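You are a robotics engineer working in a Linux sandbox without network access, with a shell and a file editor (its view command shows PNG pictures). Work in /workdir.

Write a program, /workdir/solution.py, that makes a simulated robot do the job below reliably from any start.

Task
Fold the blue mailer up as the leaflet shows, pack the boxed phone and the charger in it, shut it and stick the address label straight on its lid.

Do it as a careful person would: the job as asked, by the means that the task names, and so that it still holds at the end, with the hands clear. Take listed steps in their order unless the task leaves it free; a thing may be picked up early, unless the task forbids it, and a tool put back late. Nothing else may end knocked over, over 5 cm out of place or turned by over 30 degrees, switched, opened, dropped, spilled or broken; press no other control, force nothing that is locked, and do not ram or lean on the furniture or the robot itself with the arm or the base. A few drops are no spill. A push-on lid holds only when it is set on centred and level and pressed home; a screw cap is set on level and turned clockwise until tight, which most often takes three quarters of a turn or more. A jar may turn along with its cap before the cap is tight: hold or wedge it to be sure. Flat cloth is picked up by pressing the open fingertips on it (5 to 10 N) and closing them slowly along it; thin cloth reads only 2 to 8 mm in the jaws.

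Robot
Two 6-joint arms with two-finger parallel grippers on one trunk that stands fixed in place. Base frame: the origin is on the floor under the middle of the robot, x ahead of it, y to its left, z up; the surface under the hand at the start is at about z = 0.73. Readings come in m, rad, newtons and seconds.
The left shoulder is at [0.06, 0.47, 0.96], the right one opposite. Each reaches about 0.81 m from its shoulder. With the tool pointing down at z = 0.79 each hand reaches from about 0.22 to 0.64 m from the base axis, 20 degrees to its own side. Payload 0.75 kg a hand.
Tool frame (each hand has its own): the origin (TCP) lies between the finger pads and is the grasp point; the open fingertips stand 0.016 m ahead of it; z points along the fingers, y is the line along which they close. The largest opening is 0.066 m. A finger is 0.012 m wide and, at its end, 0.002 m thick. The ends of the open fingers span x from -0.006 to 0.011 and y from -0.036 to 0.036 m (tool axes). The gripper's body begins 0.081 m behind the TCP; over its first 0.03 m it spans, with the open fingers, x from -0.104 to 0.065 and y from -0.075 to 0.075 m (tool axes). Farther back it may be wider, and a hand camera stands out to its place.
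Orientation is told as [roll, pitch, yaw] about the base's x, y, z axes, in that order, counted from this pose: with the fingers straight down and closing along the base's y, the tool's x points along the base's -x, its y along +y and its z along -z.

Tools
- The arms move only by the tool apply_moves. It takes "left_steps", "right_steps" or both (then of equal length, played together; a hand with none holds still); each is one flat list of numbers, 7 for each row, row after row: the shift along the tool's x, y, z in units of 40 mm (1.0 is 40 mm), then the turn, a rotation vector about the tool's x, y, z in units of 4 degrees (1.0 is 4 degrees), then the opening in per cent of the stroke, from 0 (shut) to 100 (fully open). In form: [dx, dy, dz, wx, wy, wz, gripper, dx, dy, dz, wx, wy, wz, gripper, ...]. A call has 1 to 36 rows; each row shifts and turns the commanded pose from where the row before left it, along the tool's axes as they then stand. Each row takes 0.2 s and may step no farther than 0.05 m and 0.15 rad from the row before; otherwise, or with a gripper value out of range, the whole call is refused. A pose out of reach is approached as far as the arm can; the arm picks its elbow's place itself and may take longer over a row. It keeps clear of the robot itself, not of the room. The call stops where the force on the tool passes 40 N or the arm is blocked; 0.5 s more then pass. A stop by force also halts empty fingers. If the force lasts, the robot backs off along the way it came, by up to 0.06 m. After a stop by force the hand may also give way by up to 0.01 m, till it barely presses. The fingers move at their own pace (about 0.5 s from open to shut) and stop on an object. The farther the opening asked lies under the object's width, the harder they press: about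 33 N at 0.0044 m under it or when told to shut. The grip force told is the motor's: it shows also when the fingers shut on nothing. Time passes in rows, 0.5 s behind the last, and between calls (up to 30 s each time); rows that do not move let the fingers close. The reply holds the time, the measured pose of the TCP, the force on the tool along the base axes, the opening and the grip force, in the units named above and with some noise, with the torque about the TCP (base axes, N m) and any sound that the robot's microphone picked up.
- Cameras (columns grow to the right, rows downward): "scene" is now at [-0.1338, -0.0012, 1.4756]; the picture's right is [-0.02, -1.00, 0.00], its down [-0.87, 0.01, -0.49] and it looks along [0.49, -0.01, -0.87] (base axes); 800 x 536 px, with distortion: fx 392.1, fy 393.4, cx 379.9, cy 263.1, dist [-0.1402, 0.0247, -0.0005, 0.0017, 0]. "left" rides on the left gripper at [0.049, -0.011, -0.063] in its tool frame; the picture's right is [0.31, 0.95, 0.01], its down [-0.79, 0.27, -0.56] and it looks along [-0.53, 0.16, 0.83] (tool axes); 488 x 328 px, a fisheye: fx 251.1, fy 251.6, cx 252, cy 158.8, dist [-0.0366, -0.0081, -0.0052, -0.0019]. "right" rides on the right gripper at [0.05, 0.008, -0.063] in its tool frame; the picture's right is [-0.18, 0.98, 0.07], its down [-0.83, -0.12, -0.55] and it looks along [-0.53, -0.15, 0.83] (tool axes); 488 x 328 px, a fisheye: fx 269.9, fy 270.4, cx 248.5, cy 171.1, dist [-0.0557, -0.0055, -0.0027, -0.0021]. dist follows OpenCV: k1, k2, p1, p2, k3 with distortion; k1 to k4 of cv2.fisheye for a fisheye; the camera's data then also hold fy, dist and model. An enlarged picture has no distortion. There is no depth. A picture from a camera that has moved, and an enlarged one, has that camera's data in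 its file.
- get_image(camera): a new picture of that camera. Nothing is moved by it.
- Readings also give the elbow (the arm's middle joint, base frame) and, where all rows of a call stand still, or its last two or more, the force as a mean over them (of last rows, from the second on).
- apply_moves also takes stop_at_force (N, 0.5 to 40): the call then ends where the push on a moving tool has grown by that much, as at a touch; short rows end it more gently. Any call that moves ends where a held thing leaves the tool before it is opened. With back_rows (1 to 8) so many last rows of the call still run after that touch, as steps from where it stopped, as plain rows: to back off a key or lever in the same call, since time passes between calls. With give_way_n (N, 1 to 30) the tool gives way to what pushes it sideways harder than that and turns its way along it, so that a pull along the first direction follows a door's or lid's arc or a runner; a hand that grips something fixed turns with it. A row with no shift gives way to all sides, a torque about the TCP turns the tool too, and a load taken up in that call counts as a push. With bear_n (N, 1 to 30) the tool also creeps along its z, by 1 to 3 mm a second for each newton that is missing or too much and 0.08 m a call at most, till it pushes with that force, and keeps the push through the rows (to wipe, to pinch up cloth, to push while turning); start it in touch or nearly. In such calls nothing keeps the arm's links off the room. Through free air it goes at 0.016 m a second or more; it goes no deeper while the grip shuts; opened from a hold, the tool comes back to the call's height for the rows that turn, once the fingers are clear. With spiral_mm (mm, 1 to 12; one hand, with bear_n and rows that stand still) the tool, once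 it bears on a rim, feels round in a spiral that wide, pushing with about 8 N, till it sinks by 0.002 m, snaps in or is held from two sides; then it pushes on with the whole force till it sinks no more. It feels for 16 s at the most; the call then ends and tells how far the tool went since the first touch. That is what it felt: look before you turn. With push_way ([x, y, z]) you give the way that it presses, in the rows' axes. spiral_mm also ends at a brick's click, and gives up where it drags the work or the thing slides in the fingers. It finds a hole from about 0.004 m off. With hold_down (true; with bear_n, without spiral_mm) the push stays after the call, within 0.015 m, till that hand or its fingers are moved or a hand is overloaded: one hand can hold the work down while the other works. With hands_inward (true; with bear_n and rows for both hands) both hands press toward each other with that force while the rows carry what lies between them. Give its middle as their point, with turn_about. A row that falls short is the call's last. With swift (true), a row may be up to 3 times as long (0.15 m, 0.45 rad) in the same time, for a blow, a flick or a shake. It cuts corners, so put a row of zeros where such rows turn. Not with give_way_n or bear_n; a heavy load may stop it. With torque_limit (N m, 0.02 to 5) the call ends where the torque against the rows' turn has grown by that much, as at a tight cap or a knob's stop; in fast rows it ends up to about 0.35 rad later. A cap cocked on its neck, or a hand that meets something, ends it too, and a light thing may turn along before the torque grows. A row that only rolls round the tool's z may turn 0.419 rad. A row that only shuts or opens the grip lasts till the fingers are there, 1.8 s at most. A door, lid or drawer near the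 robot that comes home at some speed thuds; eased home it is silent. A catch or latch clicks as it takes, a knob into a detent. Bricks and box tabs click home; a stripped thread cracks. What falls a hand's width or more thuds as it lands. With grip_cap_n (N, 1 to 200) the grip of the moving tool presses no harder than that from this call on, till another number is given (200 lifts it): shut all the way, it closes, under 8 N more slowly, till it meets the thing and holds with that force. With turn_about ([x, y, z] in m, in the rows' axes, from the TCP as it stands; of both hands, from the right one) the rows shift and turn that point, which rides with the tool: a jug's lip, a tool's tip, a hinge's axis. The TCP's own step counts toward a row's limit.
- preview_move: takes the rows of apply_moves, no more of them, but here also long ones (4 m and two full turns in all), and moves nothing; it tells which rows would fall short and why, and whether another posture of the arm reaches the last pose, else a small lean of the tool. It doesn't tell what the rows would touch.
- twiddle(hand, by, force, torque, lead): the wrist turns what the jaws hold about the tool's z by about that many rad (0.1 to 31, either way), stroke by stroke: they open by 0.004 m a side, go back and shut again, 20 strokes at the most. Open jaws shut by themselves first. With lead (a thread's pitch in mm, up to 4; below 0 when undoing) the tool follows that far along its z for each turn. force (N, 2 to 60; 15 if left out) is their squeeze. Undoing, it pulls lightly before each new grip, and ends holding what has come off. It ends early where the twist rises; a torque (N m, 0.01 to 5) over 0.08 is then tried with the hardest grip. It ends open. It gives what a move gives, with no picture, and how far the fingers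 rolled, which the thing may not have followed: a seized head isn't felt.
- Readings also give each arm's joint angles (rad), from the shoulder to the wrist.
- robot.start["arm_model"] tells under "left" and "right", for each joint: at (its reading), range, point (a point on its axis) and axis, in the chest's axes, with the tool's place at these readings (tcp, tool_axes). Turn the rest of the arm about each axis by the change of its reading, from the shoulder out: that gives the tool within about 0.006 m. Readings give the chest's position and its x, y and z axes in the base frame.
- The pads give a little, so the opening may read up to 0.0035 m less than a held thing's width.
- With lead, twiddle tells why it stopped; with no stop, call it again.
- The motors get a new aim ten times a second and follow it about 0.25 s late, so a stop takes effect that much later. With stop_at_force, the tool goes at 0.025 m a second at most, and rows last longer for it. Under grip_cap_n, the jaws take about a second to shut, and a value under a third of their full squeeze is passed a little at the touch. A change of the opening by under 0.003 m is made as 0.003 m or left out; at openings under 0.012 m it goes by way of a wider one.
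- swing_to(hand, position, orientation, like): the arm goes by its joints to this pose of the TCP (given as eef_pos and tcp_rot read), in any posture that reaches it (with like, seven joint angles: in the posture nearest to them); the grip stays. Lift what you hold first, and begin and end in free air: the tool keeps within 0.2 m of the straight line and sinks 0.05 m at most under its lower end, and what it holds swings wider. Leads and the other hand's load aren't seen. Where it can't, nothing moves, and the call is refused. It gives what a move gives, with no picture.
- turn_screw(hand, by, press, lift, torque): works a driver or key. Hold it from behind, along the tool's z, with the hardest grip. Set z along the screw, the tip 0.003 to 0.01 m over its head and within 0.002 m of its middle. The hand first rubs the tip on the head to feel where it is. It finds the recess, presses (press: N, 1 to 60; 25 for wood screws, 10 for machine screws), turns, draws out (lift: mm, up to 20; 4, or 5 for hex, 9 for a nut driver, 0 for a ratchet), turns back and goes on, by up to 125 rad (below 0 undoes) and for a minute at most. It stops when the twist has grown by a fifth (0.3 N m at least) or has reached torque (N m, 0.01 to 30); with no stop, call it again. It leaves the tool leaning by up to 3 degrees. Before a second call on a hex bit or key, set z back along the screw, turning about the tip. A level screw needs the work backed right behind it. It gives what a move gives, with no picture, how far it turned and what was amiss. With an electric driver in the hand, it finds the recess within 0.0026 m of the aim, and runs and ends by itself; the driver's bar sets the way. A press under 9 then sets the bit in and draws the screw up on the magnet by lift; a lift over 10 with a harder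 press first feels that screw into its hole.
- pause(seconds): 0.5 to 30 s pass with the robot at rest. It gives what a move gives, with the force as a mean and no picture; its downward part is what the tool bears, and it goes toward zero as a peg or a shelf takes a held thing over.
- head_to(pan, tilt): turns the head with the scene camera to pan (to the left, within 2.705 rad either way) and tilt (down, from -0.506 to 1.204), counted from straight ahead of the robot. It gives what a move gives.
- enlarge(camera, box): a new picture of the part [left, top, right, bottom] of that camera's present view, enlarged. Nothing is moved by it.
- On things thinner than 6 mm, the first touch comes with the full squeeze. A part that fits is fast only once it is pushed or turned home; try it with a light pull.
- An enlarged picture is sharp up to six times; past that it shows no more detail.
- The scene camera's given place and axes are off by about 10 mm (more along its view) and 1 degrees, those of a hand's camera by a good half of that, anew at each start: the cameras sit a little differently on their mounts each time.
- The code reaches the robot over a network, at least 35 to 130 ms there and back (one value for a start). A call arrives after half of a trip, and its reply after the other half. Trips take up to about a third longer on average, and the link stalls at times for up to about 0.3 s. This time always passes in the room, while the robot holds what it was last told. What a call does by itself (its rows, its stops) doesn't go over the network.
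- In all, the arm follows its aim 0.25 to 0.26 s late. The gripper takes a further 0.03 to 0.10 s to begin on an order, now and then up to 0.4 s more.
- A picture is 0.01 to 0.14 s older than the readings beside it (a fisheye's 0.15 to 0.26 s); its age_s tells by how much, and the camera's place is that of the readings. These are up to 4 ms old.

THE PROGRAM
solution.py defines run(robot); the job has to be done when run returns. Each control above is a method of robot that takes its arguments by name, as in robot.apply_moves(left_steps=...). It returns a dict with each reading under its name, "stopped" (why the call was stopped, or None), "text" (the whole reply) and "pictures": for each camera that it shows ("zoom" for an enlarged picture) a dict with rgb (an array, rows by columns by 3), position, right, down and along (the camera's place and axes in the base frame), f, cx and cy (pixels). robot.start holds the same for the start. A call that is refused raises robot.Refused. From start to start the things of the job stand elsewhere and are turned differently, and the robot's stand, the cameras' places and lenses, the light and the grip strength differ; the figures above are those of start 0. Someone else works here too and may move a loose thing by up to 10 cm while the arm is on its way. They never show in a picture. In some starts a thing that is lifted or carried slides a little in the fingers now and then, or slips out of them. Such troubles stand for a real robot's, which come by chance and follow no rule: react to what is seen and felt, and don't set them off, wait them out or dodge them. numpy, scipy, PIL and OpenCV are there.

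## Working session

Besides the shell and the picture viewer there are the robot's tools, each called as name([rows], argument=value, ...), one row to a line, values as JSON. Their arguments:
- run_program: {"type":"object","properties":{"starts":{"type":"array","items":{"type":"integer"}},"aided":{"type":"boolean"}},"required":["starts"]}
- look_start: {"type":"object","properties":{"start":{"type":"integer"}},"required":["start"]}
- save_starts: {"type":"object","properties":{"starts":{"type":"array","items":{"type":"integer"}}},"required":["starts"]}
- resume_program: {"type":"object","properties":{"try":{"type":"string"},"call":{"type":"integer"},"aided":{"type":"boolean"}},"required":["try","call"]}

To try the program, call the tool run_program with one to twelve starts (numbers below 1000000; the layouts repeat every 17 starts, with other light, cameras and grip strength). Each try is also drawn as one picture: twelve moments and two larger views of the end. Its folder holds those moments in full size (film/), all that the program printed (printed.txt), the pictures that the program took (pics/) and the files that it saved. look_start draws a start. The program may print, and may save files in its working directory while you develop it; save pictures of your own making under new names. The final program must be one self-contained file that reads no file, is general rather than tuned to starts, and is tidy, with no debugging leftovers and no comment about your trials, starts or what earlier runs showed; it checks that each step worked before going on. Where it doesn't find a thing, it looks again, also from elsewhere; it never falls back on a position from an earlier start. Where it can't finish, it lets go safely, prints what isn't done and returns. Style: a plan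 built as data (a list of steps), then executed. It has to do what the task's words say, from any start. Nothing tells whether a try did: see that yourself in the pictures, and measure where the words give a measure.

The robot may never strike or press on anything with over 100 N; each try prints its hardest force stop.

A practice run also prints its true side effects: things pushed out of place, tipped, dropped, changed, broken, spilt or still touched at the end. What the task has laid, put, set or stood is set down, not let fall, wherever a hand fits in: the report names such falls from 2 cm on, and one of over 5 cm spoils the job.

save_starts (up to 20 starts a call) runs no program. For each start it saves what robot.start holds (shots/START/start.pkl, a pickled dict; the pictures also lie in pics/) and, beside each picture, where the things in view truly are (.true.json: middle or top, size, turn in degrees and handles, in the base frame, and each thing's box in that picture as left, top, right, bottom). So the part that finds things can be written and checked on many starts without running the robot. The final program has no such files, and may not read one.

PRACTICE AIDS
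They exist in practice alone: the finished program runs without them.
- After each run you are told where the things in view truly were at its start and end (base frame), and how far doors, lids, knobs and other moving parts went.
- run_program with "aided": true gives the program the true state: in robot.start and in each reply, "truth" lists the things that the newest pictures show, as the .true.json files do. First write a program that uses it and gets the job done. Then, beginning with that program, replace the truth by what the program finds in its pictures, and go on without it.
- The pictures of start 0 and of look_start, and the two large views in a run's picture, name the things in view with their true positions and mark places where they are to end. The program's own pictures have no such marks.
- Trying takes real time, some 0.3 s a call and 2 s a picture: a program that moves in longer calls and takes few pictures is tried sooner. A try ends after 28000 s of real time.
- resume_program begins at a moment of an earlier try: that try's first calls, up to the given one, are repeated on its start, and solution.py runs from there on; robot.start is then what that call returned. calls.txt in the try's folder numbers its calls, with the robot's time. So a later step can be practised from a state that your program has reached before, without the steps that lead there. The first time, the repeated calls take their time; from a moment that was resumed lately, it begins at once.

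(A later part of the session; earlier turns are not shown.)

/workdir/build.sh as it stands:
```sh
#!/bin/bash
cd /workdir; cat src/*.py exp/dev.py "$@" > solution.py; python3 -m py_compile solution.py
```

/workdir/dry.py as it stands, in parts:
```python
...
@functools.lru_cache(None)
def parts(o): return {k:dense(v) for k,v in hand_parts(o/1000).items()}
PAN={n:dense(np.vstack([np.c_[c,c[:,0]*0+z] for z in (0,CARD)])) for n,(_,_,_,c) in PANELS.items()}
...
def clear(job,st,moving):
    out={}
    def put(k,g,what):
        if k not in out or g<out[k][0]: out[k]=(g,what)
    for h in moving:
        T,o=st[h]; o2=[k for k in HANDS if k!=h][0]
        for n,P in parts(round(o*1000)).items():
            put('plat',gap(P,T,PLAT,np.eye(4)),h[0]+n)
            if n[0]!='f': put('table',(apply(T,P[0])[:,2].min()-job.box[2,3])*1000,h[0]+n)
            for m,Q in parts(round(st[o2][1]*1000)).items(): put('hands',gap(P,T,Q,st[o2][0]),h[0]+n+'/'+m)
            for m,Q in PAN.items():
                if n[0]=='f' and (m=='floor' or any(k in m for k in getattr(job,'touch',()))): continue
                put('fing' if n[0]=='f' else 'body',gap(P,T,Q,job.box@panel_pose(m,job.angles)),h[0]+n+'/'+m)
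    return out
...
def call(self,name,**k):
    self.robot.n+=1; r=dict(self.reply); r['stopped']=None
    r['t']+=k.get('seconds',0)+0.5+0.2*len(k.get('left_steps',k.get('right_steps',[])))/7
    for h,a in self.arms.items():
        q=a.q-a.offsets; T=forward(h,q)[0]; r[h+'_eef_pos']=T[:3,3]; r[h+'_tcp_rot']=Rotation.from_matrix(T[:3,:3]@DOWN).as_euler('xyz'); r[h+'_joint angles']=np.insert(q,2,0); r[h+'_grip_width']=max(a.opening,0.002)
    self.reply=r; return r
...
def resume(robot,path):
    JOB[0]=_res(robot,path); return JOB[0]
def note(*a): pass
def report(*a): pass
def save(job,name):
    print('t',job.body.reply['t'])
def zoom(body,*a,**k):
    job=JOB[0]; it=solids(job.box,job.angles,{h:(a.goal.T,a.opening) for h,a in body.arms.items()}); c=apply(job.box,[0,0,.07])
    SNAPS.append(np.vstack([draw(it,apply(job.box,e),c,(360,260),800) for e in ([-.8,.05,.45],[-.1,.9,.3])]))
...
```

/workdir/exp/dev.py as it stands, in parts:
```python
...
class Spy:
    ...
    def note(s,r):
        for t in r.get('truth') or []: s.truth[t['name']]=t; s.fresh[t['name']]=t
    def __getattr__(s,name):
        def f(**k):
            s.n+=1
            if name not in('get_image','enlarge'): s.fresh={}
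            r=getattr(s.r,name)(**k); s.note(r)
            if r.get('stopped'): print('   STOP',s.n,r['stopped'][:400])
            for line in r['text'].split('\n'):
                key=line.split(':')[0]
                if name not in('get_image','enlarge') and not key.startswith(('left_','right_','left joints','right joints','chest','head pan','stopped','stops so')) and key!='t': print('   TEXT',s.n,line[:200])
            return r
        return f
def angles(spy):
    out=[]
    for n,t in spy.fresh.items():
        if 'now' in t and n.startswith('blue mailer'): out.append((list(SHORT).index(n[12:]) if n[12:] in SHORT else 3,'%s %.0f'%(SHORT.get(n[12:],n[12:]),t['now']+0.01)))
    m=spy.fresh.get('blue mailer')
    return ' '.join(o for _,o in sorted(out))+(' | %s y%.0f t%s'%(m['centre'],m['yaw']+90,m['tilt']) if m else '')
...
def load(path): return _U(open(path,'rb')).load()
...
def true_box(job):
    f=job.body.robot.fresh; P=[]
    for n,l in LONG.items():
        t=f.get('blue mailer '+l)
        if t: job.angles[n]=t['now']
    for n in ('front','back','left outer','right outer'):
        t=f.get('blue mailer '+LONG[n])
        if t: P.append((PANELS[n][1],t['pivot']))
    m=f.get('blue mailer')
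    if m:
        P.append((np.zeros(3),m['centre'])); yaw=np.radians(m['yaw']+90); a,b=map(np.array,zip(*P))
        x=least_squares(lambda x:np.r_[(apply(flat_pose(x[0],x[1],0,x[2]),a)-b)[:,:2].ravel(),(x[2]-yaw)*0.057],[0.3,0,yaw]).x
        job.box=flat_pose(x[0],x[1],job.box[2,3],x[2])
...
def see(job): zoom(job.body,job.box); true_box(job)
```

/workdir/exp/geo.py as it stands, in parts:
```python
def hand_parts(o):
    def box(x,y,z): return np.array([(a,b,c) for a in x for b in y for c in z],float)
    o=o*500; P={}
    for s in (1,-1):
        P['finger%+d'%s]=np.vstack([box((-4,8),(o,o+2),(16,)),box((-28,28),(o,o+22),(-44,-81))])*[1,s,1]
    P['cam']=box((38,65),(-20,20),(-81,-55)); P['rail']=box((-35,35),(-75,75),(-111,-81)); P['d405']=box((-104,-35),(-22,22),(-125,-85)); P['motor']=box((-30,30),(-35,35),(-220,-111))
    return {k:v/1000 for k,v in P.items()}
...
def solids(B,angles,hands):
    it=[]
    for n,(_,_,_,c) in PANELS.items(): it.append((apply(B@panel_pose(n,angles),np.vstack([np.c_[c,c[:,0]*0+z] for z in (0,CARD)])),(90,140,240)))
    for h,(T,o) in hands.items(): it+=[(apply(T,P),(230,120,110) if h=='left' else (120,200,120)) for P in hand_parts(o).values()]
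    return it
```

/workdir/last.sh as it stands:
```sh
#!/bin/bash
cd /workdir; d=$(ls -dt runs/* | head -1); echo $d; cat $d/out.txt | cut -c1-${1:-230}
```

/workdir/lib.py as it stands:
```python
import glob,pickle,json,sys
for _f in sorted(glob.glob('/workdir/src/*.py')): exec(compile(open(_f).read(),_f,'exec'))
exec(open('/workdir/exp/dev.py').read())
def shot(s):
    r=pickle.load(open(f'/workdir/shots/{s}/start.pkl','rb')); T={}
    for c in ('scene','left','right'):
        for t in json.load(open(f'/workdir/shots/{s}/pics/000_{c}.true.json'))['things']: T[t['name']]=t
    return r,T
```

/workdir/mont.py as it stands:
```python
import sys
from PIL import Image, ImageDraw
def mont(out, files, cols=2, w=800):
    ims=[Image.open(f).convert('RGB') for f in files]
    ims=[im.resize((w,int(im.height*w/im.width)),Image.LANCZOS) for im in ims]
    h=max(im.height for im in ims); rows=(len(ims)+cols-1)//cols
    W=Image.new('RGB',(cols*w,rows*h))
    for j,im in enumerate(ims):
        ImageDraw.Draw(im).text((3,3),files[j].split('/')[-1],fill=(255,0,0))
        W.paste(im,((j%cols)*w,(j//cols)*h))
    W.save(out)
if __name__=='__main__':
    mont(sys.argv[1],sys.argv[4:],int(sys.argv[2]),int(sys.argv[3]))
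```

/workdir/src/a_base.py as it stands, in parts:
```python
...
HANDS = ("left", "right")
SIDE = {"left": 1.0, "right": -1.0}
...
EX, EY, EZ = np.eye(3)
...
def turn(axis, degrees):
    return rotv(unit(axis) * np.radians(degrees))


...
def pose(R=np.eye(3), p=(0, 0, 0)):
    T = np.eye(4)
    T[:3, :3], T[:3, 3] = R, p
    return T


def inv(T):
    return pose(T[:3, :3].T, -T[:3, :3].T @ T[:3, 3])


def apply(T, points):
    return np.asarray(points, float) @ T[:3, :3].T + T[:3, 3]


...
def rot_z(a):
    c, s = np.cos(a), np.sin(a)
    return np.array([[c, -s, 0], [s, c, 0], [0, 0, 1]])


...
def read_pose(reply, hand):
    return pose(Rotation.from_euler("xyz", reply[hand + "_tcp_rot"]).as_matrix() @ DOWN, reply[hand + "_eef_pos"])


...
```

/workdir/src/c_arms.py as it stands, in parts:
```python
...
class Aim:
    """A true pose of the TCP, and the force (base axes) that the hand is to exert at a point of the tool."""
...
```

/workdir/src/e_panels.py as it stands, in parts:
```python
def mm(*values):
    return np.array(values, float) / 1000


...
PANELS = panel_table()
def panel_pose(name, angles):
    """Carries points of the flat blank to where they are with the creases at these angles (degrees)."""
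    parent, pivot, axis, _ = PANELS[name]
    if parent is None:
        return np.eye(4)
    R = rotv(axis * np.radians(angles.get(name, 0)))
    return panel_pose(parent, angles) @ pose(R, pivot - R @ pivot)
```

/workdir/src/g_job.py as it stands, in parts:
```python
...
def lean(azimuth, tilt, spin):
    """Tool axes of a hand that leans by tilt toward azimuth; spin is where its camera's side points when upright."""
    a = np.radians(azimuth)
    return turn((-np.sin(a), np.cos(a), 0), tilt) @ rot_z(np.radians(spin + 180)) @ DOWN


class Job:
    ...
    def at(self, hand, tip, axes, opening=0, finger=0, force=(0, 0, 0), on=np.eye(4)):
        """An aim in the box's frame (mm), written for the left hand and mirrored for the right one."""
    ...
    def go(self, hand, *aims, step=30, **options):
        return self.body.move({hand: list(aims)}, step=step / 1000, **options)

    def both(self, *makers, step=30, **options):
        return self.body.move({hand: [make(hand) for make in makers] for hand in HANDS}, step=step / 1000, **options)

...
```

resume_program(try="026_start8", call=70, aided=true)

```text
start 8: the program ran to its end; ended at 295 s after 39 calls; force stops 0; side effects: none; picture: runs/027_start8/film.png
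truly, at the start (base frame, m): blue mailer middle [0.338, 0.002, 0.728], turned -83.0 degrees; boxed phone middle [0.522, 0.42, 0.735], turned -39.0 degrees; blue mailer inside top [0.342, 0.002, 0.73], turned -83.0 degrees; charger middle [0.52, 0.267, 0.736], turned -76.0 degrees; address label middle [0.505, -0.302, 0.802], turned -90.0 degrees; blue mailer left inner wall middle [0.315, 0.188, 0.728], turned to -0.0 degrees (shut 90.0, open 0.0); blue mailer left wall top middle [0.319, 0.156, 0.728], turned to -0.0 degrees (shut 90.0, open 0.0); blue mailer left outer wall middle [0.323, 0.124, 0.728], turned to -0.0 degrees (shut 90.0, open 0.0); blue mailer left back ear middle [0.403, 0.123, 0.728], turned to 0.0 degrees (shut 90.0, open 0.0); blue mailer left lid wing middle [0.484, 0.124, 0.728], turned to 0.0 degrees (shut 90.0, open 0.0); blue mailer left front ear middle [0.245, 0.103, 0.728], turned to -0.0 degrees (shut 90.0, open 0.0); blue mailer back wall middle [0.418, 0.012, 0.728], turned to -0.0 degrees (shut 90.0, open 0.0); blue mailer right front ear middle [0.273, -0.12, 0.728], turned to -0.0 degrees (shut 90.0, open 0.0); blue mailer front wall middle [0.258, -0.008, 0.728], turned to 0.0 degrees (shut 90.0, open 0.0); blue mailer right outer wall middle [0.353, -0.12, 0.728], turned to -0.0 degrees (shut 90.0, open 0.0); blue mailer lid middle [0.497, 0.021, 0.728], turned to -0.0 degrees (shut 90.0, open 0.0)
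truly, at the end (base frame, m): blue mailer middle [0.371, 0.001, 0.728], turned -87.0 degrees; boxed phone middle [0.522, 0.42, 0.735], turned -39.0 degrees; blue mailer inside top [0.375, 0.001, 0.73], turned -87.0 degrees; charger middle [0.52, 0.267, 0.736], turned -76.0 degrees; address label middle [0.505, -0.302, 0.802], turned -90.0 degrees; blue mailer left lid wing middle [0.43, 0.108, 0.837], turned to -0.2 degrees (shut 90.0, open 0.0); blue mailer left inner wall middle [0.362, 0.189, 0.729], turned to -0.0 degrees (shut 90.0, open 0.0); blue mailer right inner wall middle [0.379, -0.186, 0.729], turned to -0.0 degrees (shut 90.0, open 0.0); blue mailer left wall top middle [0.363, 0.157, 0.728], turned to 0.2 degrees (shut 90.0, open 0.0); blue mailer left back ear middle [0.421, 0.116, 0.756], turned to -1.3 degrees (shut 90.0, open 0.0); blue mailer right lid wing middle [0.439, -0.099, 0.837], turned to 0.0 degrees (shut 90.0, open 0.0); blue mailer right wall top middle [0.378, -0.155, 0.729], turned to 0.2 degrees (shut 90.0, open 0.0); blue mailer right front ear middle [0.32, -0.114, 0.756], turned to -5.0 degrees (shut 90.0, open 0.0); blue mailer left outer wall middle [0.365, 0.124, 0.728], turned to 0.0 degrees (shut 90.0, open 0.0); blue mailer right outer wall middle [0.376, -0.122, 0.729], turned to 0.3 degrees (shut 90.0, open 0.0); blue mailer right back ear middle [0.432, -0.109, 0.756], turned to -1.3 degrees (shut 90.0, open 0.0)
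truly, parts that move: blue mailer left inner wall turns from 90 (shut) to 0 (open) degrees: -0 at the start, -0 to -0 on the way, -0 at the end; blue mailer left wall top turns from 90 (shut) to 0 (open) degrees: -0 at the start, -0 to 0.3 on the way, 0.2 at the end; blue mailer left outer wall turns from 90 (shut) to 0 (open) degrees: -0 at the start, -0 to 0.8 on the way, 0 at the end; blue mailer left back ear turns from 90 (shut) to 0 (open) degrees: 0 at the start, -10.1 to 0.1 on the way, -1.3 at the end; blue mailer left lid wing turns from 90 (shut) to 0 (open) degrees: 0 at the start, -16.7 to 39.1 on the way, -0.2 at the end; blue mailer left front ear turns from 90 (shut) to 0 (open) degrees: -0 at the start, -16.5 to 1.2 on the way, -5 at the end; blue mailer back wall turns from 90 (shut) to 0 (open) degrees: -0 at the start, -0 to 83 on the way, 83 at the end; blue mailer right front ear turns from 90 (shut) to 0 (open) degrees: -0 at the start, -16.5 to 0.2 on the way, -5 at the end
```

```bash
cd /workdir && ./last.sh 300
```

```text
runs/027_start8
#72 hold [ 33 -12   3] e[1.4 0.1 0.6] F[ 5  3 29] q5 0.6 g28.1 13/36 [0.372, 0.001, 0.728] y2 t0
#74 bite [-113   46    0] e[ 0.4  4.2 -3.1] F[-2  2  1] q5 0.6 g65.9 13/36 [0.372, 0.001, 0.728] y2 t0
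#75 110 [-31  44  45] e[6.6 1.9 1.7] F[-6  3  3] q5 0.5 g29.9 116/36 [0.372, 0.001, 0.728] y2 t0
#76 125 [-22  44  39] e[5.3 2.3 1.4] F[-5  1  5] q5 0.5 g29.9 129/36/1 [0.372, 0.001, 0.728] y2 t0
#77 135 [-18  45  35] e[4.1 2.9 1.5] F[-8  4  7] q5 0.5 g30.2 137/36/-3 [0.372, 0.001, 0.728] y2 t0
#78 142 [-16  45  32] e[2.5 2.9 2.9] F[-9  5 12] q5 0.5 g30.2 140/36/-10 [0.372, 0.001, 0.728] y2 t0
#79 148 [-15  45  32] e[0.9 3.  5.7] F[-13  12  18] q5 0.5 g31.0 142/36/-15 [0.373, 0.001, 0.728] y2 t0
#83 free [-49  74 103] e[ 0.6  0.5 -0.7] F[ 3 -6 -2] q5 0.6 g29.5 85/36 [0.373, 0.0, 0.728] y2 t0
CHECKPOINT fw call 87 t 182.8
#92 pinch [146 108  82] e[ 1.   0.3 -2. ] F[ 4 -2 -6] q5 0.9 g1.8 25/-1/36/85 [0.374, 0.001, 0.728] y2 t0
#93 88 [ 61 111 124] e[ 1.2  0.9 -1.7] F[ 5 -4 -7] q5 1.4 g1.8 1/5/83/85 [0.374, 0.001, 0.728] y2 t0
#96 100 [ 27 110 127] e[3.9 0.5 4.3] F[ 4 -2 -3] q5 1.4 g1.8 -4/10/?/? [0.372, 0.001, 0.731] y2 t3
#97 115 [ -2 110 115] e[2.7 0.3 2.2] F[ 3 -2 -2] q5 1.4 g1.8 -9/11/?/? [0.371, 0.0, 0.729] y2 t1
#98 130 [-29 110  99] e[1.6 1.2 3. ] F[ 3 -2 -3] q5 1.3 g1.8 -14/10/?/85 [0.37, 0.001, 0.729] y2 t1
#99 142 [-44 110  83] e[3.  1.1 4.7] F[ 4 -1 -3] q5 1.2 g1.8 -17/12/?/85 [0.372, 0.001, 0.73] y2 t1
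#100 147 [-49 110  73] e[4.3 1.4 4.3] F[2 1 6] q5 1.2 g1.8 -16/17/?/85 [0.372, 0.001, 0.728] y2 t0
#103 147 [ 57 112 125] e[ 0.4  1.8 -0.4] F[-4  2  3] q5 1.4 g1.8 -0/4/?/? [0.371, 0.001, 0.729] y3 t1
#107 up  L tip[ 33.7 220.5 111.3] e[0.4 0.9 1. ] F[-4  3  1] R tip[ -18.6 -227.6  119.5] e[-0.5  1.3 -0.5] F[ 4  4 -2] Lbe -1 Low 0 Lwt 0 Liw 0 Lwg -0 Rfe -5 Rbe -1 Row 0 Rwt 0 Riw 0 Rwg 0 | [0.371, 0.001, 0.728] y3 t0
#107 up [ 36 220 111] e[0.4 0.9 1. ] F[-4  3  1] q5 1.0 g0.0 -0/?/?/? [0.371, 0.001, 0.728] y3 t0
CHECKPOINT up call 107 t 264.8
#109 later [ 36 220 111] e[0.5 0.8 1. ] F[-4  3  0] q5 1.0 g0.0 -0/?/?/? [0.371, 0.001, 0.728] y3 t0
```

```bash
cd /workdir && python3 - <<'EOF'
s=open('exp/dev.py').read()
s=s.replace("""s.fresh[t['name']]=t
""","""s.fresh[t['name']]=t
        f=s.fresh; m=f.get('blue mailer'); P='blue mailer '
        if m and r.get('truth'):
            X=rot_z(np.radians(m['yaw']+90))[:,0]
            for par,ch,sg in (('back wall','back ear',1),('front wall','front ear',-1),('lid','lid wing',1)):
                for h in HANDS:
                    c=f.get(P+h+' '+ch)
                    if c and P+par not in f and (par!='lid' or P+'back wall' in f):
                        a=np.array(c['axis'])*SIDE[h]; a=np.degrees(np.arctan2(sg*a[2],a@X)); a=(a+90)%360-90
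                        f[P+par]={'now':a-(f[P+'back wall']['now'] if par=='lid' else 0)}
""",1)
s=s.replace("if t: P.append((PANELS","if t and 'pivot' in t: P.append((PANELS")
open('exp/dev.py','w').write(s)
EOF
python3 -c "
exec(open('lib.py').read())
T=load('runs/027_start8/ck_up.pkl')[3]
for n in ('left back ear','right back ear','left lid wing'): print(T['blue mailer '+n])"; python3 mont.py pics/a.png 2 600 $(ls runs/027_start8/pics/*zoom.png | tail -5 | head -4)
```

```text
{'name': 'blue mailer left back ear', 'centre': [0.421, 0.116, 0.756], 'handles': [[0.421, 0.133, 0.752]], 'moves': 'turns', 'axis': [0.15, 0.01, 0.99], 'pivot': [0.422, 0.094, 0.758], 'now': -1.3, 'shut_open': [90.0, 0.0]}
{'name': 'blue mailer right back ear', 'centre': [0.432, -0.109, 0.756], 'handles': [[0.433, -0.125, 0.752]], 'moves': 'turns', 'axis': [-0.15, -0.01, -0.99], 'pivot': [0.431, -0.086, 0.758], 'now': -1.3, 'shut_open': [90.0, 0.0]}
{'name': 'blue mailer left lid wing', 'centre': [0.43, 0.108, 0.837], 'handles': [[0.43, 0.128, 0.847]], 'moves': 'turns', 'axis': [0.08, 0.0, 1.0], 'pivot': [0.431, 0.086, 0.835], 'now': -0.2, 'shut_open': [90.0, 0.0]}
```

View /workdir/pics/a.png

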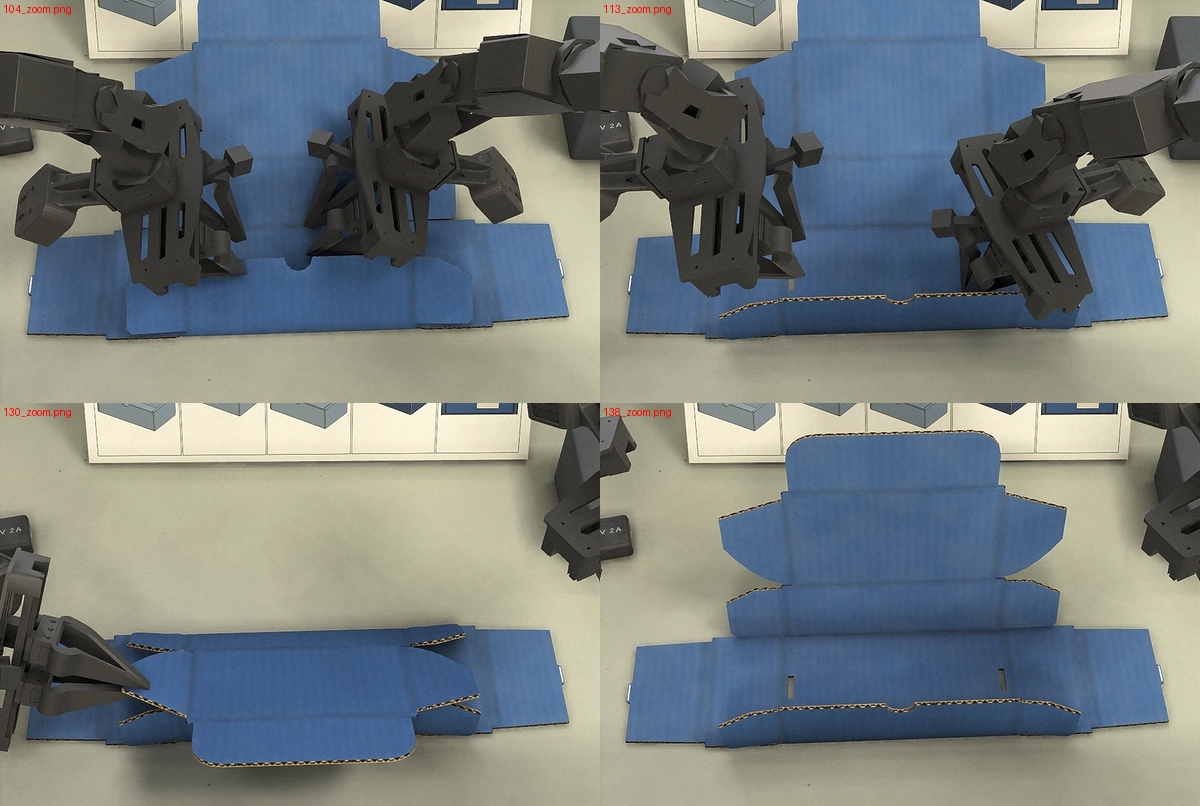

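```bash
cd /workdir && cat >> src/g_job.py <<'EOF'

    def clamp(self, hand, y=58, press=14):
        """Hold the box by its front wall."""
        def jaws(z, opening, force=0):
            return self.at(hand, (-52, y + 0.33 * (z - 12), z), lean(90, 18, 270), opening, force=(0, 0, -force))

        self.go(hand, jaws(85, 36), jaws(12, 24), step=20)
        self.go(hand, jaws(12, 8), jaws(12, 0), jaws(12, 0), jaws(12, 0), jaws(12, 0, press), step=5)

    def unclamp(self, hand):
        T = self.body.arms[hand].goal.T
        self.go(hand, Aim(T), Aim(T, opening=0.016), rest=2, step=5)
        self.go(hand, Aim(T @ pose(p=mm(0, 0, -80))), step=20)
EOF
cat > exp/e19.py <<'EOF'
def ear(job,h,wall,hold=2):
    name='left %s ear'%wall; N=(h[0].upper()+wall[0]+'e','FW','BW'); job.touch=[h+' '+wall+' ear']
    back=wall=='back'; w=job.angles['back'] if back else 90
    def A(a,F=3,off=0,up=0):
        T=panel_pose(name,{wall:w,name:a})
        if back: l=[np.interp(a,[0,45,80,95,120,160],v) for v in ([0,-7,-9,-13,-18,-27],[35,37,32,12,3,0])]
        else: l=[np.interp(a,[0,90,160],v) for v in ([-3,-11,-3],[12,10,8])]
        R=lean(np.degrees(np.arctan2(l[1],l[0])),np.hypot(*l),270)
        # finger section at the ear's top edge
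        C=np.array([(x,y,z) for z,ws,t in((0,6,2),(-14,11,6.5)) for x in(-ws,ws) for y in ((0,-t) if back else (-t,t))])@R.T
        n=T[:3,2]; p=1000*apply(T,mm((1 if back else -1)*86,124,0))-n*((C@n).max()+off)-R[:,2]*up
        return job.at(h,p,R,46*back,-1*back,F*n)
    job.go(h,A(0,0,9,45),A(0,0,9),step=20); note(job,h,'at',*N); zoom(job.body,job.box)
    for a in (20,45,70,95,120,145,160,168):
        job.angles[h+' '+wall+' ear']=a
        job.go(h,A(a-12),A(a),step=8); note(job,h,a,*N)
        if a in(95,168): zoom(job.body,job.box)
    job.body.call('pause',seconds=hold); job.angles[h+' '+wall+' ear']=90
    job.go(h,A(145,0),A(120,0),A(95,0),A(85,0,3),A(90,0,8,45),step=12); note(job,h,'free',*N)
def main(robot):
    job=resume(robot,'027_start8/ck_up.pkl'); body=job.body; job.angles.update(back=81.4,front=85,lid=4); job.touch=['front']
    h='left'; o='right'
    job.both(lambda h:job.at(h,(-20,200,110),lean(80,20,150)),lambda h:job.at(h,(-30,180,100),lean(80,20,270)))
    job.clamp(o); note(job,o,'clamp','FW','BW'); true_box(job)
    ear(job,h,'back'); ear(job,h,'front')
    job.go(h,job.at(h,(-30,180,100),lean(80,20,270))); see(job); report(body,job.box,'ears'); save(job,'ears')
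EOF
python3 dry.py exp/e19.py; ./build.sh exp/e19.py
```

```text
  main:23 l+r  q6 2.82
  ear:13 l body -3(lcam/left wing)
  ear:16 l body 9(lrail/left wing) q5 0.30
  ear:16 l body 7(lrail/left wing) q5 0.25
  ear:16 l  q6 2.92
TROUBLE the left hand can't reach [369.  73. 773.] [ 1.   0.7  1.6 -0.5  0.7  3. ] [('main', 25), ('ear', 16)]
```

```bash
cd /workdir && sed -i "s/np.hypot(\*l),270)/np.hypot(*l),90)/; s/((0,-t) if back/((0,t) if back/; s/46\*back,-1\*back/46*back,1*back/; s/\[0,-7,-9,-13,-18,-27\],\[35,37,32,12,3,0\]/[0,-3,-6,-12,-18,-27],[36,39,32,10,3,0]/; s/job.at(h,(-30,180,100),lean(80,20,270)))$/job.at(h,(-30,180,100),lean(80,20,270 if h==o else 90)))/; s/lean(80,20,270))); see/lean(80,20,90))); see/" exp/e19.py; python3 dry.py exp/e19.py; ./build.sh exp/e19.py
```

```text
  main:23 l+r  q6 2.82
  ear:16 l body 7(lrail/left wing)
  ear:16 l body 4(lrail/left wing) q5 0.32
  ear:16 l hands 8(ld405/cam)
  ear:16 l hands -6(ld405/cam)
  ear:16 l hands -11(ld405/cam)
  ear:16 l hands -11(ld405/cam)
  ear:19 l hands -8(ld405/cam) body 5(lrail/left wing) q5 0.32
t 317.90000000000003
```

```bash
cd /workdir && sed -i "s/np.hypot(\*l),90)/np.hypot(*l),np.interp(a,[0,80,160],[248,255,235]) if back else 250)/; s/((0,t) if back/((0,-t) if back/; s/46\*back,1\*back/46*back,-1*back/; s/\[36,39,32,10,3,0\]/[42,42,32,10,3,3]/; s/270 if h==o else 90/260/; s/lean(80,20,90))); see/lean(80,20,250))); see/" exp/e19.py; sed -i 's/y=58, press=14/y=52, press=14/; s/(z - 12)/(z - 22)/; s/jaws(12,/jaws(22,/g' src/g_job.py;  python3 dry.py exp/e19.py; ./build.sh exp/e19.py; python3 -c "
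exec(open('lib.py').read())
for s in range(0,17,2):
    r,T=shot(s); print(*[apply(inv(read_pose(r,h)),r['pictures'][h]['position'])*1000 for h in HANDS])"
```

```text
  main:23 l+r  q6 2.82
  ear:13 l body 10(lcam/left wing)
  ear:16 l body 9(lrail/left wing)
  ear:16 l body 4(lrail/left wing) q5 0.31
  ear:16 l fing 3(lfinger+1/front) body 8(lrail/left wing)
  ear:16 l body 9(lrail/left wing)
  ear:16 l body 8(lcam/front)
  ear:16 l body 7(lcam/front)
  ear:19 l fing 3(lfinger+1/front) body 5(lrail/left wing) q5 0.31
  ear:16 l body 10(lrail/left wing)
  ear:16 l body 10(lrail/left wing)
  ear:16 l body 11(lrail/left wing)
  ear:19 l body 10(lrail/left wing)
t 317.7
[ 49.5  -9.9 -63.9] [ 49.7   8.2 -62.8]
[ 48.8 -13.6 -63.9] [ 49.7  19.9 -65. ]
[ 55.2  -8.4 -66.8] [ 49.6   8.  -66.8]
[ 52.8 -16.  -63.6] [ 56.9  14.2 -67.6]
[ 44.8 -14.1 -65. ] [ 47.9  11.1 -62.3]
[ 43.2 -16.7 -64.1] [ 49.5  20.1 -62.4]
[ 48.9 -16.2 -65.5] [ 52.9  13.4 -64. ]
[ 52.1 -12.9 -66.9] [ 49.4  11.2 -67. ]
[ 48.1 -12.7 -68.5] [ 53.3  12.5 -67.6]
```

```bash
cd /workdir && sed -i "s/def hand_parts(o):/def hand_parts(o,h='left'):/; s/P\['cam'\]=box((38,65),(-20,20),(-81,-55))/P['cam']=box((38,70),(-30*SIDE[h],0),(-86,-58))/; s/hand_parts(o).values/hand_parts(o,h).values/; s/P\['rail'\]=box((-35,35),(-75,75),(-111,-81))/P['rail']=np.vstack([box((-24,24),(-75,75),(-105,-81)),box((-35,35),(-20,20),(-111,-81))])/" exp/geo.py; sed -i "s/def parts(o): return {k:dense(v) for k,v in hand_parts(o\/1000)/def parts(o,h): return {k:dense(v) for k,v in hand_parts(o\/1000,h)/; s/parts(round(o\*1000))/parts(round(o*1000),h)/; s/parts(round(st\[o2\]\[1\]\*1000))/parts(round(st[o2][1]*1000),o2)/" dry.py; sed -i 's/\[248,255,235\]/[240,255,238]/' exp/e19.py; python3 dry.py exp/e19.py | grep -v "body 1[012]"; ./build.sh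 exp/e19.py
```

```text
  main:23 l+r  q6 2.82
  ear:13 l body 8(lcam/left wing)
  ear:16 l body 8(lrail/left wing)
  ear:16 l body 4(lrail/left wing) q5 0.31
  ear:16 l fing 3(lfinger+1/front) body 8(lrail/left wing)
  ear:16 l hands 12(lcam/cam) fing 2(lfinger+1/front)
  ear:16 l hands 10(lcam/cam)
  ear:16 l hands 9(lcam/cam)
  ear:19 l hands 11(lcam/cam) fing 3(lfinger+1/front) body 5(lrail/left wing) q5 0.31
  ear:16 l hands 8(lcam/cam)
  ear:16 l hands 7(lcam/cam)
  ear:19 l hands 8(lcam/cam)
t 317.9
```

resume_program(try="027_start8", call=107, aided=true)

```text
start 8: the program ran to its end; ended at 321 s after 34 calls; force stops 0; side effects: post box front is still touched; picture: runs/028_start8/film.png
truly, at the start (base frame, m): blue mailer middle [0.338, 0.002, 0.728], turned -83.0 degrees; boxed phone middle [0.522, 0.42, 0.735], turned -39.0 degrees; blue mailer inside top [0.342, 0.002, 0.73], turned -83.0 degrees; charger middle [0.52, 0.267, 0.736], turned -76.0 degrees; address label middle [0.505, -0.302, 0.802], turned -90.0 degrees; blue mailer left inner wall middle [0.315, 0.188, 0.728], turned to -0.0 degrees (shut 90.0, open 0.0); blue mailer left wall top middle [0.319, 0.156, 0.728], turned to -0.0 degrees (shut 90.0, open 0.0); blue mailer left outer wall middle [0.323, 0.124, 0.728], turned to -0.0 degrees (shut 90.0, open 0.0); blue mailer left back ear middle [0.403, 0.123, 0.728], turned to 0.0 degrees (shut 90.0, open 0.0); blue mailer left lid wing middle [0.484, 0.124, 0.728], turned to 0.0 degrees (shut 90.0, open 0.0); blue mailer left front ear middle [0.245, 0.103, 0.728], turned to -0.0 degrees (shut 90.0, open 0.0); blue mailer back wall middle [0.418, 0.012, 0.728], turned to -0.0 degrees (shut 90.0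, open 0.0); blue mailer right front ear middle [0.273, -0.12, 0.728], turned to -0.0 degrees (shut 90.0, open 0.0); blue mailer front wall middle [0.258, -0.008, 0.728], turned to 0.0 degrees (shut 90.0, open 0.0); blue mailer right outer wall middle [0.353, -0.12, 0.728], turned to -0.0 degrees (shut 90.0, open 0.0); blue mailer lid middle [0.497, 0.021, 0.728], turned to -0.0 degrees (shut 90.0, open 0.0)
truly, at the end (base frame, m): blue mailer middle [0.367, -0.003, 0.728], turned -86.0 degrees; boxed phone middle [0.522, 0.42, 0.735], turned -39.0 degrees; blue mailer inside top [0.371, -0.003, 0.73], turned -86.0 degrees; charger middle [0.52, 0.267, 0.736], turned -76.0 degrees; address label middle [0.505, -0.302, 0.802], turned -90.0 degrees; blue mailer right front ear middle [0.322, -0.119, 0.756], turned to -5.0 degrees (shut 90.0, open 0.0); blue mailer front wall middle [0.316, -0.007, 0.758], turned to 90.7 degrees (shut 90.0, open 0.0); blue mailer right outer wall middle [0.375, -0.126, 0.729], turned to 0.6 degrees (shut 90.0, open 0.0); blue mailer right wall top middle [0.378, -0.159, 0.729], turned to 0.2 degrees (shut 90.0, open 0.0); blue mailer left inner wall middle [0.355, 0.184, 0.731], turned to 1.3 degrees (shut 90.0, open 0.0); blue mailer right back ear middle [0.436, -0.112, 0.755], turned to -1.3 degrees (shut 90.0, open 0.0); blue mailer left wall top middle [0.357, 0.152, 0.729], turned to 1.2 degrees (shut 90.0, open 0.0); blue mailer back wall middle [0.429, 0.001, 0.756], turned to 70.1 degrees (shut 90.0, open 0.0); blue mailer left lid wing middle [0.433, 0.099, 0.836], turned to 44.1 degrees (shut 90.0, open 0.0); blue mailer left front ear middle [0.333, 0.083, 0.756], turned to 93.2 degrees (shut 90.0, open 0.0); blue mailer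 left outer wall middle [0.359, 0.119, 0.729], turned to 0.6 degrees (shut 90.0, open 0.0)
truly, parts that move: blue mailer left inner wall turns from 90 (shut) to 0 (open) degrees: -0 at the start, -0 to 2.1 on the way, 1.3 at the end; blue mailer left wall top turns from 90 (shut) to 0 (open) degrees: -0 at the start, -0 to 2.9 on the way, 1.2 at the end; blue mailer left outer wall turns from 90 (shut) to 0 (open) degrees: -0 at the start, -6.4 to 0.7 on the way, 0.6 at the end; blue mailer left back ear turns from 90 (shut) to 0 (open) degrees: 0 at the start, -10.1 to 43.2 on the way, 19.8 at the end; blue mailer left lid wing turns from 90 (shut) to 0 (open) degrees: 0 at the start, -16.7 to 78.9 on the way, 44.1 at the end; blue mailer left front ear turns from 90 (shut) to 0 (open) degrees: -0 at the start, -16.5 to 165.1 on the way, 93.2 at the end; blue mailer back wall turns from 90 (shut) to 0 (open) degrees: -0 at the start, -0 to 83.2 on the way, 70.1 at the end; blue mailer right front ear turns from 90 (shut) to 0 (open) degrees: -0 at the start, -16.5 to 0.2 on the way, -5 at the end
```

```bash
cd /workdir && ./last.sh 300; d=$(ls -dt runs/* | head -1); python3 mont.py pics/a.png 3 480 $(ls $d/pics/*zoom.png | tail -7 | sed 4d)
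```

```text
runs/028_start8
#111 clamp [-53 -52  21] e[-0.5  0.2 -1.5] F[ 0  1 16] q5 0.5 g1.8 89/80 [0.37, 0.002, 0.728] y3 t0
#112 at [ 75 125  34] e[-1.1  1.4  1.2] F[-3  3  3] q5 0.6 g47.2 -1/89/80 [0.37, 0.002, 0.728] y3 t0
#114 20 [ 51 124  36] e[-2.4 -1.1  0.3] F[ 6 -1 -4] q5 0.6 g47.2 9/91/91 [0.37, 0.002, 0.73] y3 t1
#115 45 [ 39 120  40] e[1.  1.  1.1] F[ 7  0 -5] q5 0.5 g47.2 20/93/100 [0.369, 0.002, 0.731] y3 t3
#116 70 [ 37 115  43] e[9.2 7.4 2.7] F[ 5  7 -2] q5 0.4 g47.5 20/94/102 [0.368, 0.002, 0.732] y4 t4
#117 95 [ 34 109  42] e[11.1 10.8  0.7] F[ 1 16  3] q5 0.5 g45.4 43/90/100 [0.369, 0.0, 0.731] y3 t2
#119 120 [ 46 104  43] e[22.3 23.5  1.5] F[ 3 25  8] q5 0.7 g45.0 43/91/98 [0.373, -0.005, 0.73] y1 t1
#120 145 [63 97 43] e[28.2 32.4  3.2] F[ 4 25  8] q5 0.7 g44.6 40/90/96 [0.378, -0.01, 0.729] y-3 t0
#121 160 [76 94 42] e[33.4 34.3  4.1] F[ 5 27 10] q5 0.7 g44.6 34/90/92 [0.381, -0.013, 0.728] y-5 t0
#122 168 [79 91 42] e[33.2 33.3  4.9] F[ 4 31 14] q5 0.7 g44.6 34/90/92 [0.382, -0.015, 0.728] y-6 t0
#125 free [ 16 121  84] e[0.2 0.1 0.6] F[ 3 -2 -3] q5 0.5 g44.6 20/91/83 [0.366, -0.004, 0.728] y4 t0
#126 at [-73 126  37] e[-1.4  2.4  0.6] F[-2  4  2] q5 0.5 g0.0 -5/91/83 [0.366, -0.004, 0.728] y4 t0
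#128 20 [-44 126  37] e[1.9 1.8 0.8] F[-3  4  2] q5 0.5 g0.0 20/91/83 [0.367, -0.004, 0.728] y4 t0
#129 45 [-32 121  38] e[1.1 1.1 1.7] F[-4  5  3] q5 0.5 g0.0 36/91/83 [0.367, -0.004, 0.728] y4 t0
#130 70 [-24 114  38] e[-0.8  2.8  1.5] F[-3  6  2] q5 0.5 g0.0 52/91/83 [0.367, -0.004, 0.728] y4 t0
#131 95 [-18  99  39] e[-1.   0.6  3.3] F[-2  6  0] q5 0.5 g0.0 78/91/83 [0.367, -0.004, 0.728] y4 t0
#133 120 [-17  83  43] e[-0.7 -0.9  7. ] F[-3  8  5] q5 0.6 g0.0 104/91/72 [0.367, -0.004, 0.728] y4 t0
#134 145 [-24  67  40] e[-3.5 -2.9  4.1] F[-1  5  4] q5 0.7 g0.0 138/91/70 [0.367, -0.004, 0.728] y4 t0
#135 160 [-30  62  39] e[-3.4 -1.2  2.9] F[-2  5  4] q5 0.8 g0.0 156/91/70 [0.367, -0.004, 0.728] y4 t0
#136 168 [-33  59  38] e[-1.9 -0.5  2.3] F[-1  3  2] q5 0.7 g0.0 163/91/70 [0.367, -0.004, 0.728] y4 t0
#139 free [-25 118  80] e[1.1 1.  1. ] F[ 3 -3 -2] q5 0.6 g0.0 93/91/70 [0.367, -0.003, 0.728] y4 t0
#141 ears  L tip[-23.7 188.7 103. ] e[1.6 1.5 3.7] F[ 3 -4 -3] R tip[-51.4 -53.7  18.4] e[-2.3 -4.8 -2.9] F[-2 -6 19] FW 91 BW 70 LID 3 Lfe 93 Low 1 Lwt 1 Liw 1 Lwg 44 Rfe -5 Rbe -1 Row 1 Rwt 0 | [0.367, -0.003, 0.728] y4 t0
CHECKPOINT ears call 141 t 321.1
```

View /workdir/pics/a.png

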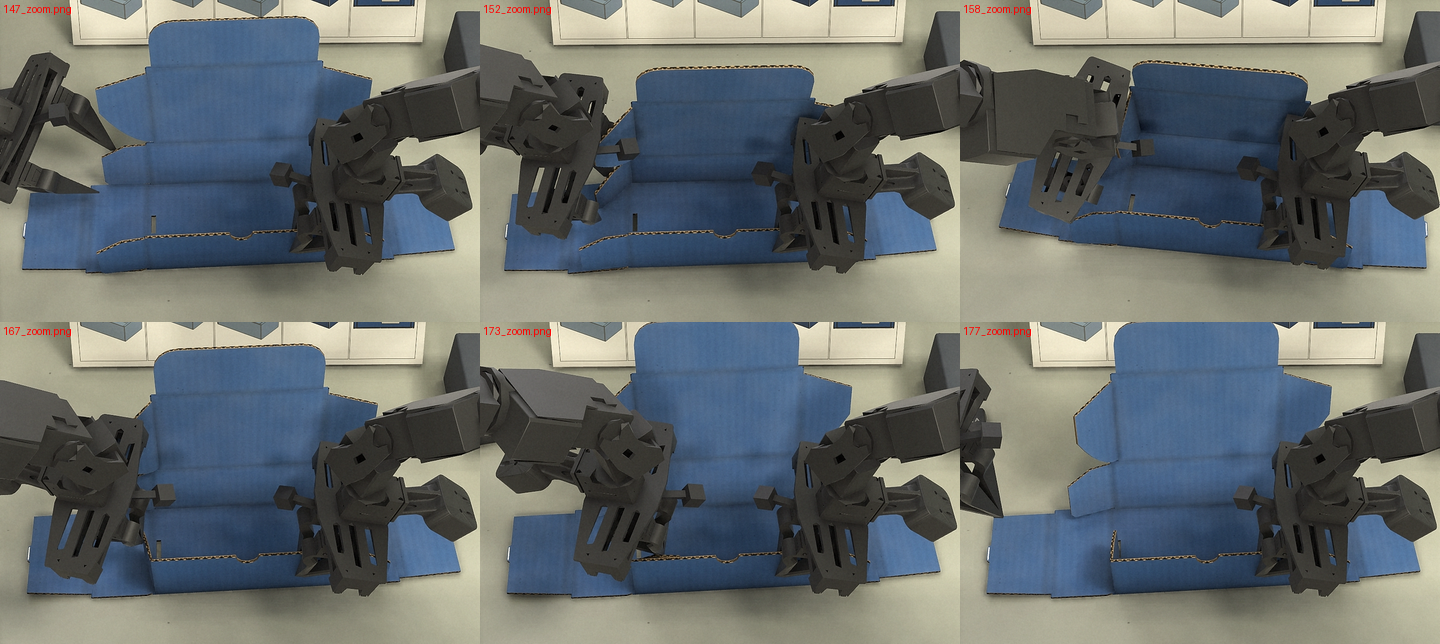

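```bash
cd /workdir
cat >> src/g_job.py <<'EOF'

    def on_flap(self, hand, back, lid=0, opening=0, off=0, press=0):
        aim = self.at(hand, (238, 36 + off, 1.5), lean(90, 85, 0), opening, force=(-press, 0, 0),
                      on=panel_pose("flap", {"back": back, "lid": lid}))
        aim.T = pose(p=aim.T[:3, 2] * 0) @ aim.T
        return aim

    def clamp_flap(self, hand, back, press=14):
        now = self.angles["back"], self.angles["lid"]
        self.go(hand, self.on_flap(hand, *now, 50, 65), self.on_flap(hand, *now, 50), step=20)
        self.go(hand, self.on_flap(hand, *now, 20), self.on_flap(hand, *now, 8), self.on_flap(hand, *now), rest=2)
        self.go(hand, self.on_flap(hand, *now, press=press), self.on_flap(hand, back, press=press), step=10)
        self.angles.update(back=back, lid=0)
EOF
python3 - <<'EOF'
s=open('src/g_job.py').read()
s=s.replace("""        aim = self.at(hand, (238, 36 + off, 1.5), lean(90, 85, 0), opening, force=(-press, 0, 0),
                      on=panel_pose("flap", {"back": back, "lid": lid}))
        aim.T = pose(p=aim.T[:3, 2] * 0) @ aim.T
        return aim
""","""        return self.at(hand, (234 + 0.18 * off, 36 + off, 1.5), turn(EZ, -10) @ lean(90, 90, 0), opening,
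                       force=(-press, 0, 0), on=panel_pose("flap", {"back": back, "lid": lid}))
""")
open('src/g_job.py','w').write(s)
EOF
cat > exp/e19.py <<'EOF'
def ear(job,h,wall,hold=3):
    name='left %s ear'%wall; N=(h[0].upper()+wall[0]+'e','FW','BW'); job.touch=[h+' '+wall+' ear']
    back=wall=='back'; w=job.angles['back'] if back else 90
    def A(a,F=3,off=0,up=0):
        T=panel_pose(name,{wall:w,name:a})
        if back: l=[np.interp(a,[0,45,75,95,120,160],v) for v in ([10,0,-4,-12,-16,-25],[45,42,32,12,6,5])]
        else: l=[np.interp(a,[0,90,160],v) for v in ([-3,-11,-3],[12,10,12])]
        R=lean(np.degrees(np.arctan2(l[1],l[0])),np.hypot(*l),240)
        C=np.array([(x,y,z) for z,ws,t in((0,6,2),(-14,11,6.5)) for x in(-ws,ws) for y in (-t,t)])@R.T
        n=T[:3,2]; p=1000*apply(T,mm((1 if back else -1)*86,124,0))-n*((C@n).max()+off)-R[:,2]*up
        return job.at(h,p,R,0,0,F*n)
    job.go(h,A(0,0,9,45),A(0,0,9),step=20); note(job,h,'at',*N)
    for a in (30,70,110,145,168):
        job.angles[h+' '+wall+' ear']=a
        job.go(h,A(a-20),A(a),step=8); note(job,h,a,*N)
        if a in(70,168) and back: zoom(job.body,job.box)
    job.body.call('pause',seconds=hold); job.angles[h+' '+wall+' ear']=90
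    job.go(h,A(145,0),A(120,0),A(95,0),A(85,0,3),A(90,0,8,45),step=12); note(job,h,'free',*N)
def park(job,h,spin): job.go(h,job.at(h,(-20,190,130),lean(80,15,spin)))
def main(robot):
    job=resume(robot,'027_start8/ck_up.pkl'); body=job.body; job.angles.update(back=81.4,front=85,lid=4); job.touch=['flap']
    h='left'; o='right'
    park(job,o,0); park(job,h,240)
    job.clamp_flap(o,70); note(job,o,'clamp','BW','LID'); true_box(job)
    ear(job,h,'back'); park(job,h,240); job.touch=['flap','front']
    job.go(o,job.on_flap(o,75,press=10)); job.unclamp(o); park(job,o,0); park(job,o,260); see(job)
    job.clamp(o); true_box(job); ear(job,h,'front'); park(job,h,260); job.touch=['front']; job.unclamp(o); park(job,o,240); see(job)
    h,o=o,h
    job.clamp(o); true_box(job); ear(job,h,'front'); park(job,h,240); job.touch=['flap','front']; job.unclamp(o); park(job,o,240); park(job,o,0); see(job)
    job.clamp_flap(o,70); note(job,o,'clamp','BW','LID'); true_box(job)
    ear(job,h,'back'); park(job,h,180); job.touch=['flap']; job.angles['back']=88; job.go(o,job.on_flap(o,88,press=14),step=10)
    see(job); report(body,job.box,'ears'); save(job,'ears')
EOF
python3 dry.py exp/e19.py | grep -v "body 1[012]"; ./build.sh exp/e19.py
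```

```text
  park:19 l  q6 2.81
  ear:12 l body -2(lcam/left wing)
  ear:15 l body 2(lcam/left wing)
  ear:12 r body -2(rcam/right wing)
  ear:15 r body 2(rcam/right wing)
t 433.99999999999994
```

```bash
cd /workdir && sed -i 's/\[10,0,-4,-12,-16,-25\],\[45,42,32,12,6,5\]/[5,0,-4,-12,-16,-25],[50,44,32,12,6,5]/; s/np.hypot(\*l),240)/np.hypot(*l),np.interp(a,[0,60],[220,240]) if back else 240)/' exp/e19.py; python3 dry.py exp/e19.py | grep -v "body 1[012]"; ./build.sh exp/e19.py
```

```text
  park:19 l  q6 2.81
t 434.3999999999999
```

resume_program(try="027_start8", call=107, aided=true)

```text
start 8: the program ran to its end; ended at 445 s after 72 calls; force stops 1, the hardest at 51 N; side effects: post box flap is still touched; picture: runs/029_start8/film.png
truly, at the start (base frame, m): blue mailer middle [0.338, 0.002, 0.728], turned -83.0 degrees; boxed phone middle [0.522, 0.42, 0.735], turned -39.0 degrees; blue mailer inside top [0.342, 0.002, 0.73], turned -83.0 degrees; charger middle [0.52, 0.267, 0.736], turned -76.0 degrees; address label middle [0.505, -0.302, 0.802], turned -90.0 degrees; blue mailer left inner wall middle [0.315, 0.188, 0.728], turned to -0.0 degrees (shut 90.0, open 0.0); blue mailer left wall top middle [0.319, 0.156, 0.728], turned to -0.0 degrees (shut 90.0, open 0.0); blue mailer left outer wall middle [0.323, 0.124, 0.728], turned to -0.0 degrees (shut 90.0, open 0.0); blue mailer left back ear middle [0.403, 0.123, 0.728], turned to 0.0 degrees (shut 90.0, open 0.0); blue mailer left lid wing middle [0.484, 0.124, 0.728], turned to 0.0 degrees (shut 90.0, open 0.0); blue mailer left front ear middle [0.245, 0.103, 0.728], turned to -0.0 degrees (shut 90.0, open 0.0); blue mailer back wall middle [0.418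, 0.012, 0.728], turned to -0.0 degrees (shut 90.0, open 0.0); blue mailer right front ear middle [0.273, -0.12, 0.728], turned to -0.0 degrees (shut 90.0, open 0.0); blue mailer front wall middle [0.258, -0.008, 0.728], turned to 0.0 degrees (shut 90.0, open 0.0); blue mailer right outer wall middle [0.353, -0.12, 0.728], turned to -0.0 degrees (shut 90.0, open 0.0); blue mailer lid middle [0.497, 0.021, 0.728], turned to -0.0 degrees (shut 90.0, open 0.0)
truly, at the end (base frame, m): blue mailer middle [0.293, 0.004, 0.73], turned -85.0 degrees; boxed phone middle [0.522, 0.42, 0.735], turned -39.0 degrees; blue mailer inside top [0.297, 0.004, 0.731], turned -85.0 degrees; charger middle [0.52, 0.267, 0.736], turned -76.0 degrees; address label middle [0.461, -0.276, 0.73], turned -90.0 degrees; blue mailer tuck flap middle [0.36, 0.011, 0.912], turned to -2.5 degrees (shut 90.0, open 0.0); blue mailer left lid wing middle [0.351, 0.114, 0.835], turned to -0.2 degrees (shut 90.0, open 0.0); blue mailer lid middle [0.36, 0.01, 0.836], turned to 16.2 degrees (shut 90.0, open 0.0); blue mailer right lid wing middle [0.368, -0.093, 0.838], turned to 0.0 degrees (shut 90.0, open 0.0); blue mailer right inner wall middle [0.309, -0.183, 0.733], turned to -0.0 degrees (shut 90.0, open 0.0); blue mailer right wall top middle [0.306, -0.152, 0.732], turned to 0.2 degrees (shut 90.0, open 0.0); blue mailer right front ear middle [0.269, -0.085, 0.761], turned to 96.9 degrees (shut 90.0, open 0.0); blue mailer right back ear middle [0.362, -0.103, 0.758], turned to -1.2 degrees (shut 90.0, open 0.0); blue mailer right outer wall middle [0.303, -0.119, 0.731], turned to 0.8 degrees (shut 90.0, open 0.0); blue mailer back wall middle [0.353, 0.009, 0.758], turned to 74.4 degrees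 (shut 90.0, open 0.0); blue mailer left back ear middle [0.343, 0.121, 0.755], turned to 0.5 degrees (shut 90.0, open 0.0)
truly, parts that move: blue mailer left inner wall turns from 90 (shut) to 0 (open) degrees: -0 at the start, -0 to -0 on the way, -0 at the end; blue mailer left wall top turns from 90 (shut) to 0 (open) degrees: -0 at the start, -0 to 0.2 on the way, 0.2 at the end; blue mailer left outer wall turns from 90 (shut) to 0 (open) degrees: -0 at the start, -0 to 2.3 on the way, 0.2 at the end; blue mailer left back ear turns from 90 (shut) to 0 (open) degrees: 0 at the start, -1.3 to 0.8 on the way, 0.5 at the end; blue mailer left lid wing turns from 90 (shut) to 0 (open) degrees: 0 at the start, -0.2 to 0 on the way, -0.2 at the end; blue mailer left front ear turns from 90 (shut) to 0 (open) degrees: -0 at the start, -5 to 171.8 on the way, 89.9 at the end; blue mailer back wall turns from 90 (shut) to 0 (open) degrees: -0 at the start, -0 to 81.5 on the way, 74.4 at the end; blue mailer right front ear turns from 90 (shut) to 0 (open) degrees: -0 at the start, -5 to 169.6 on the way, 96.9 at the end
```

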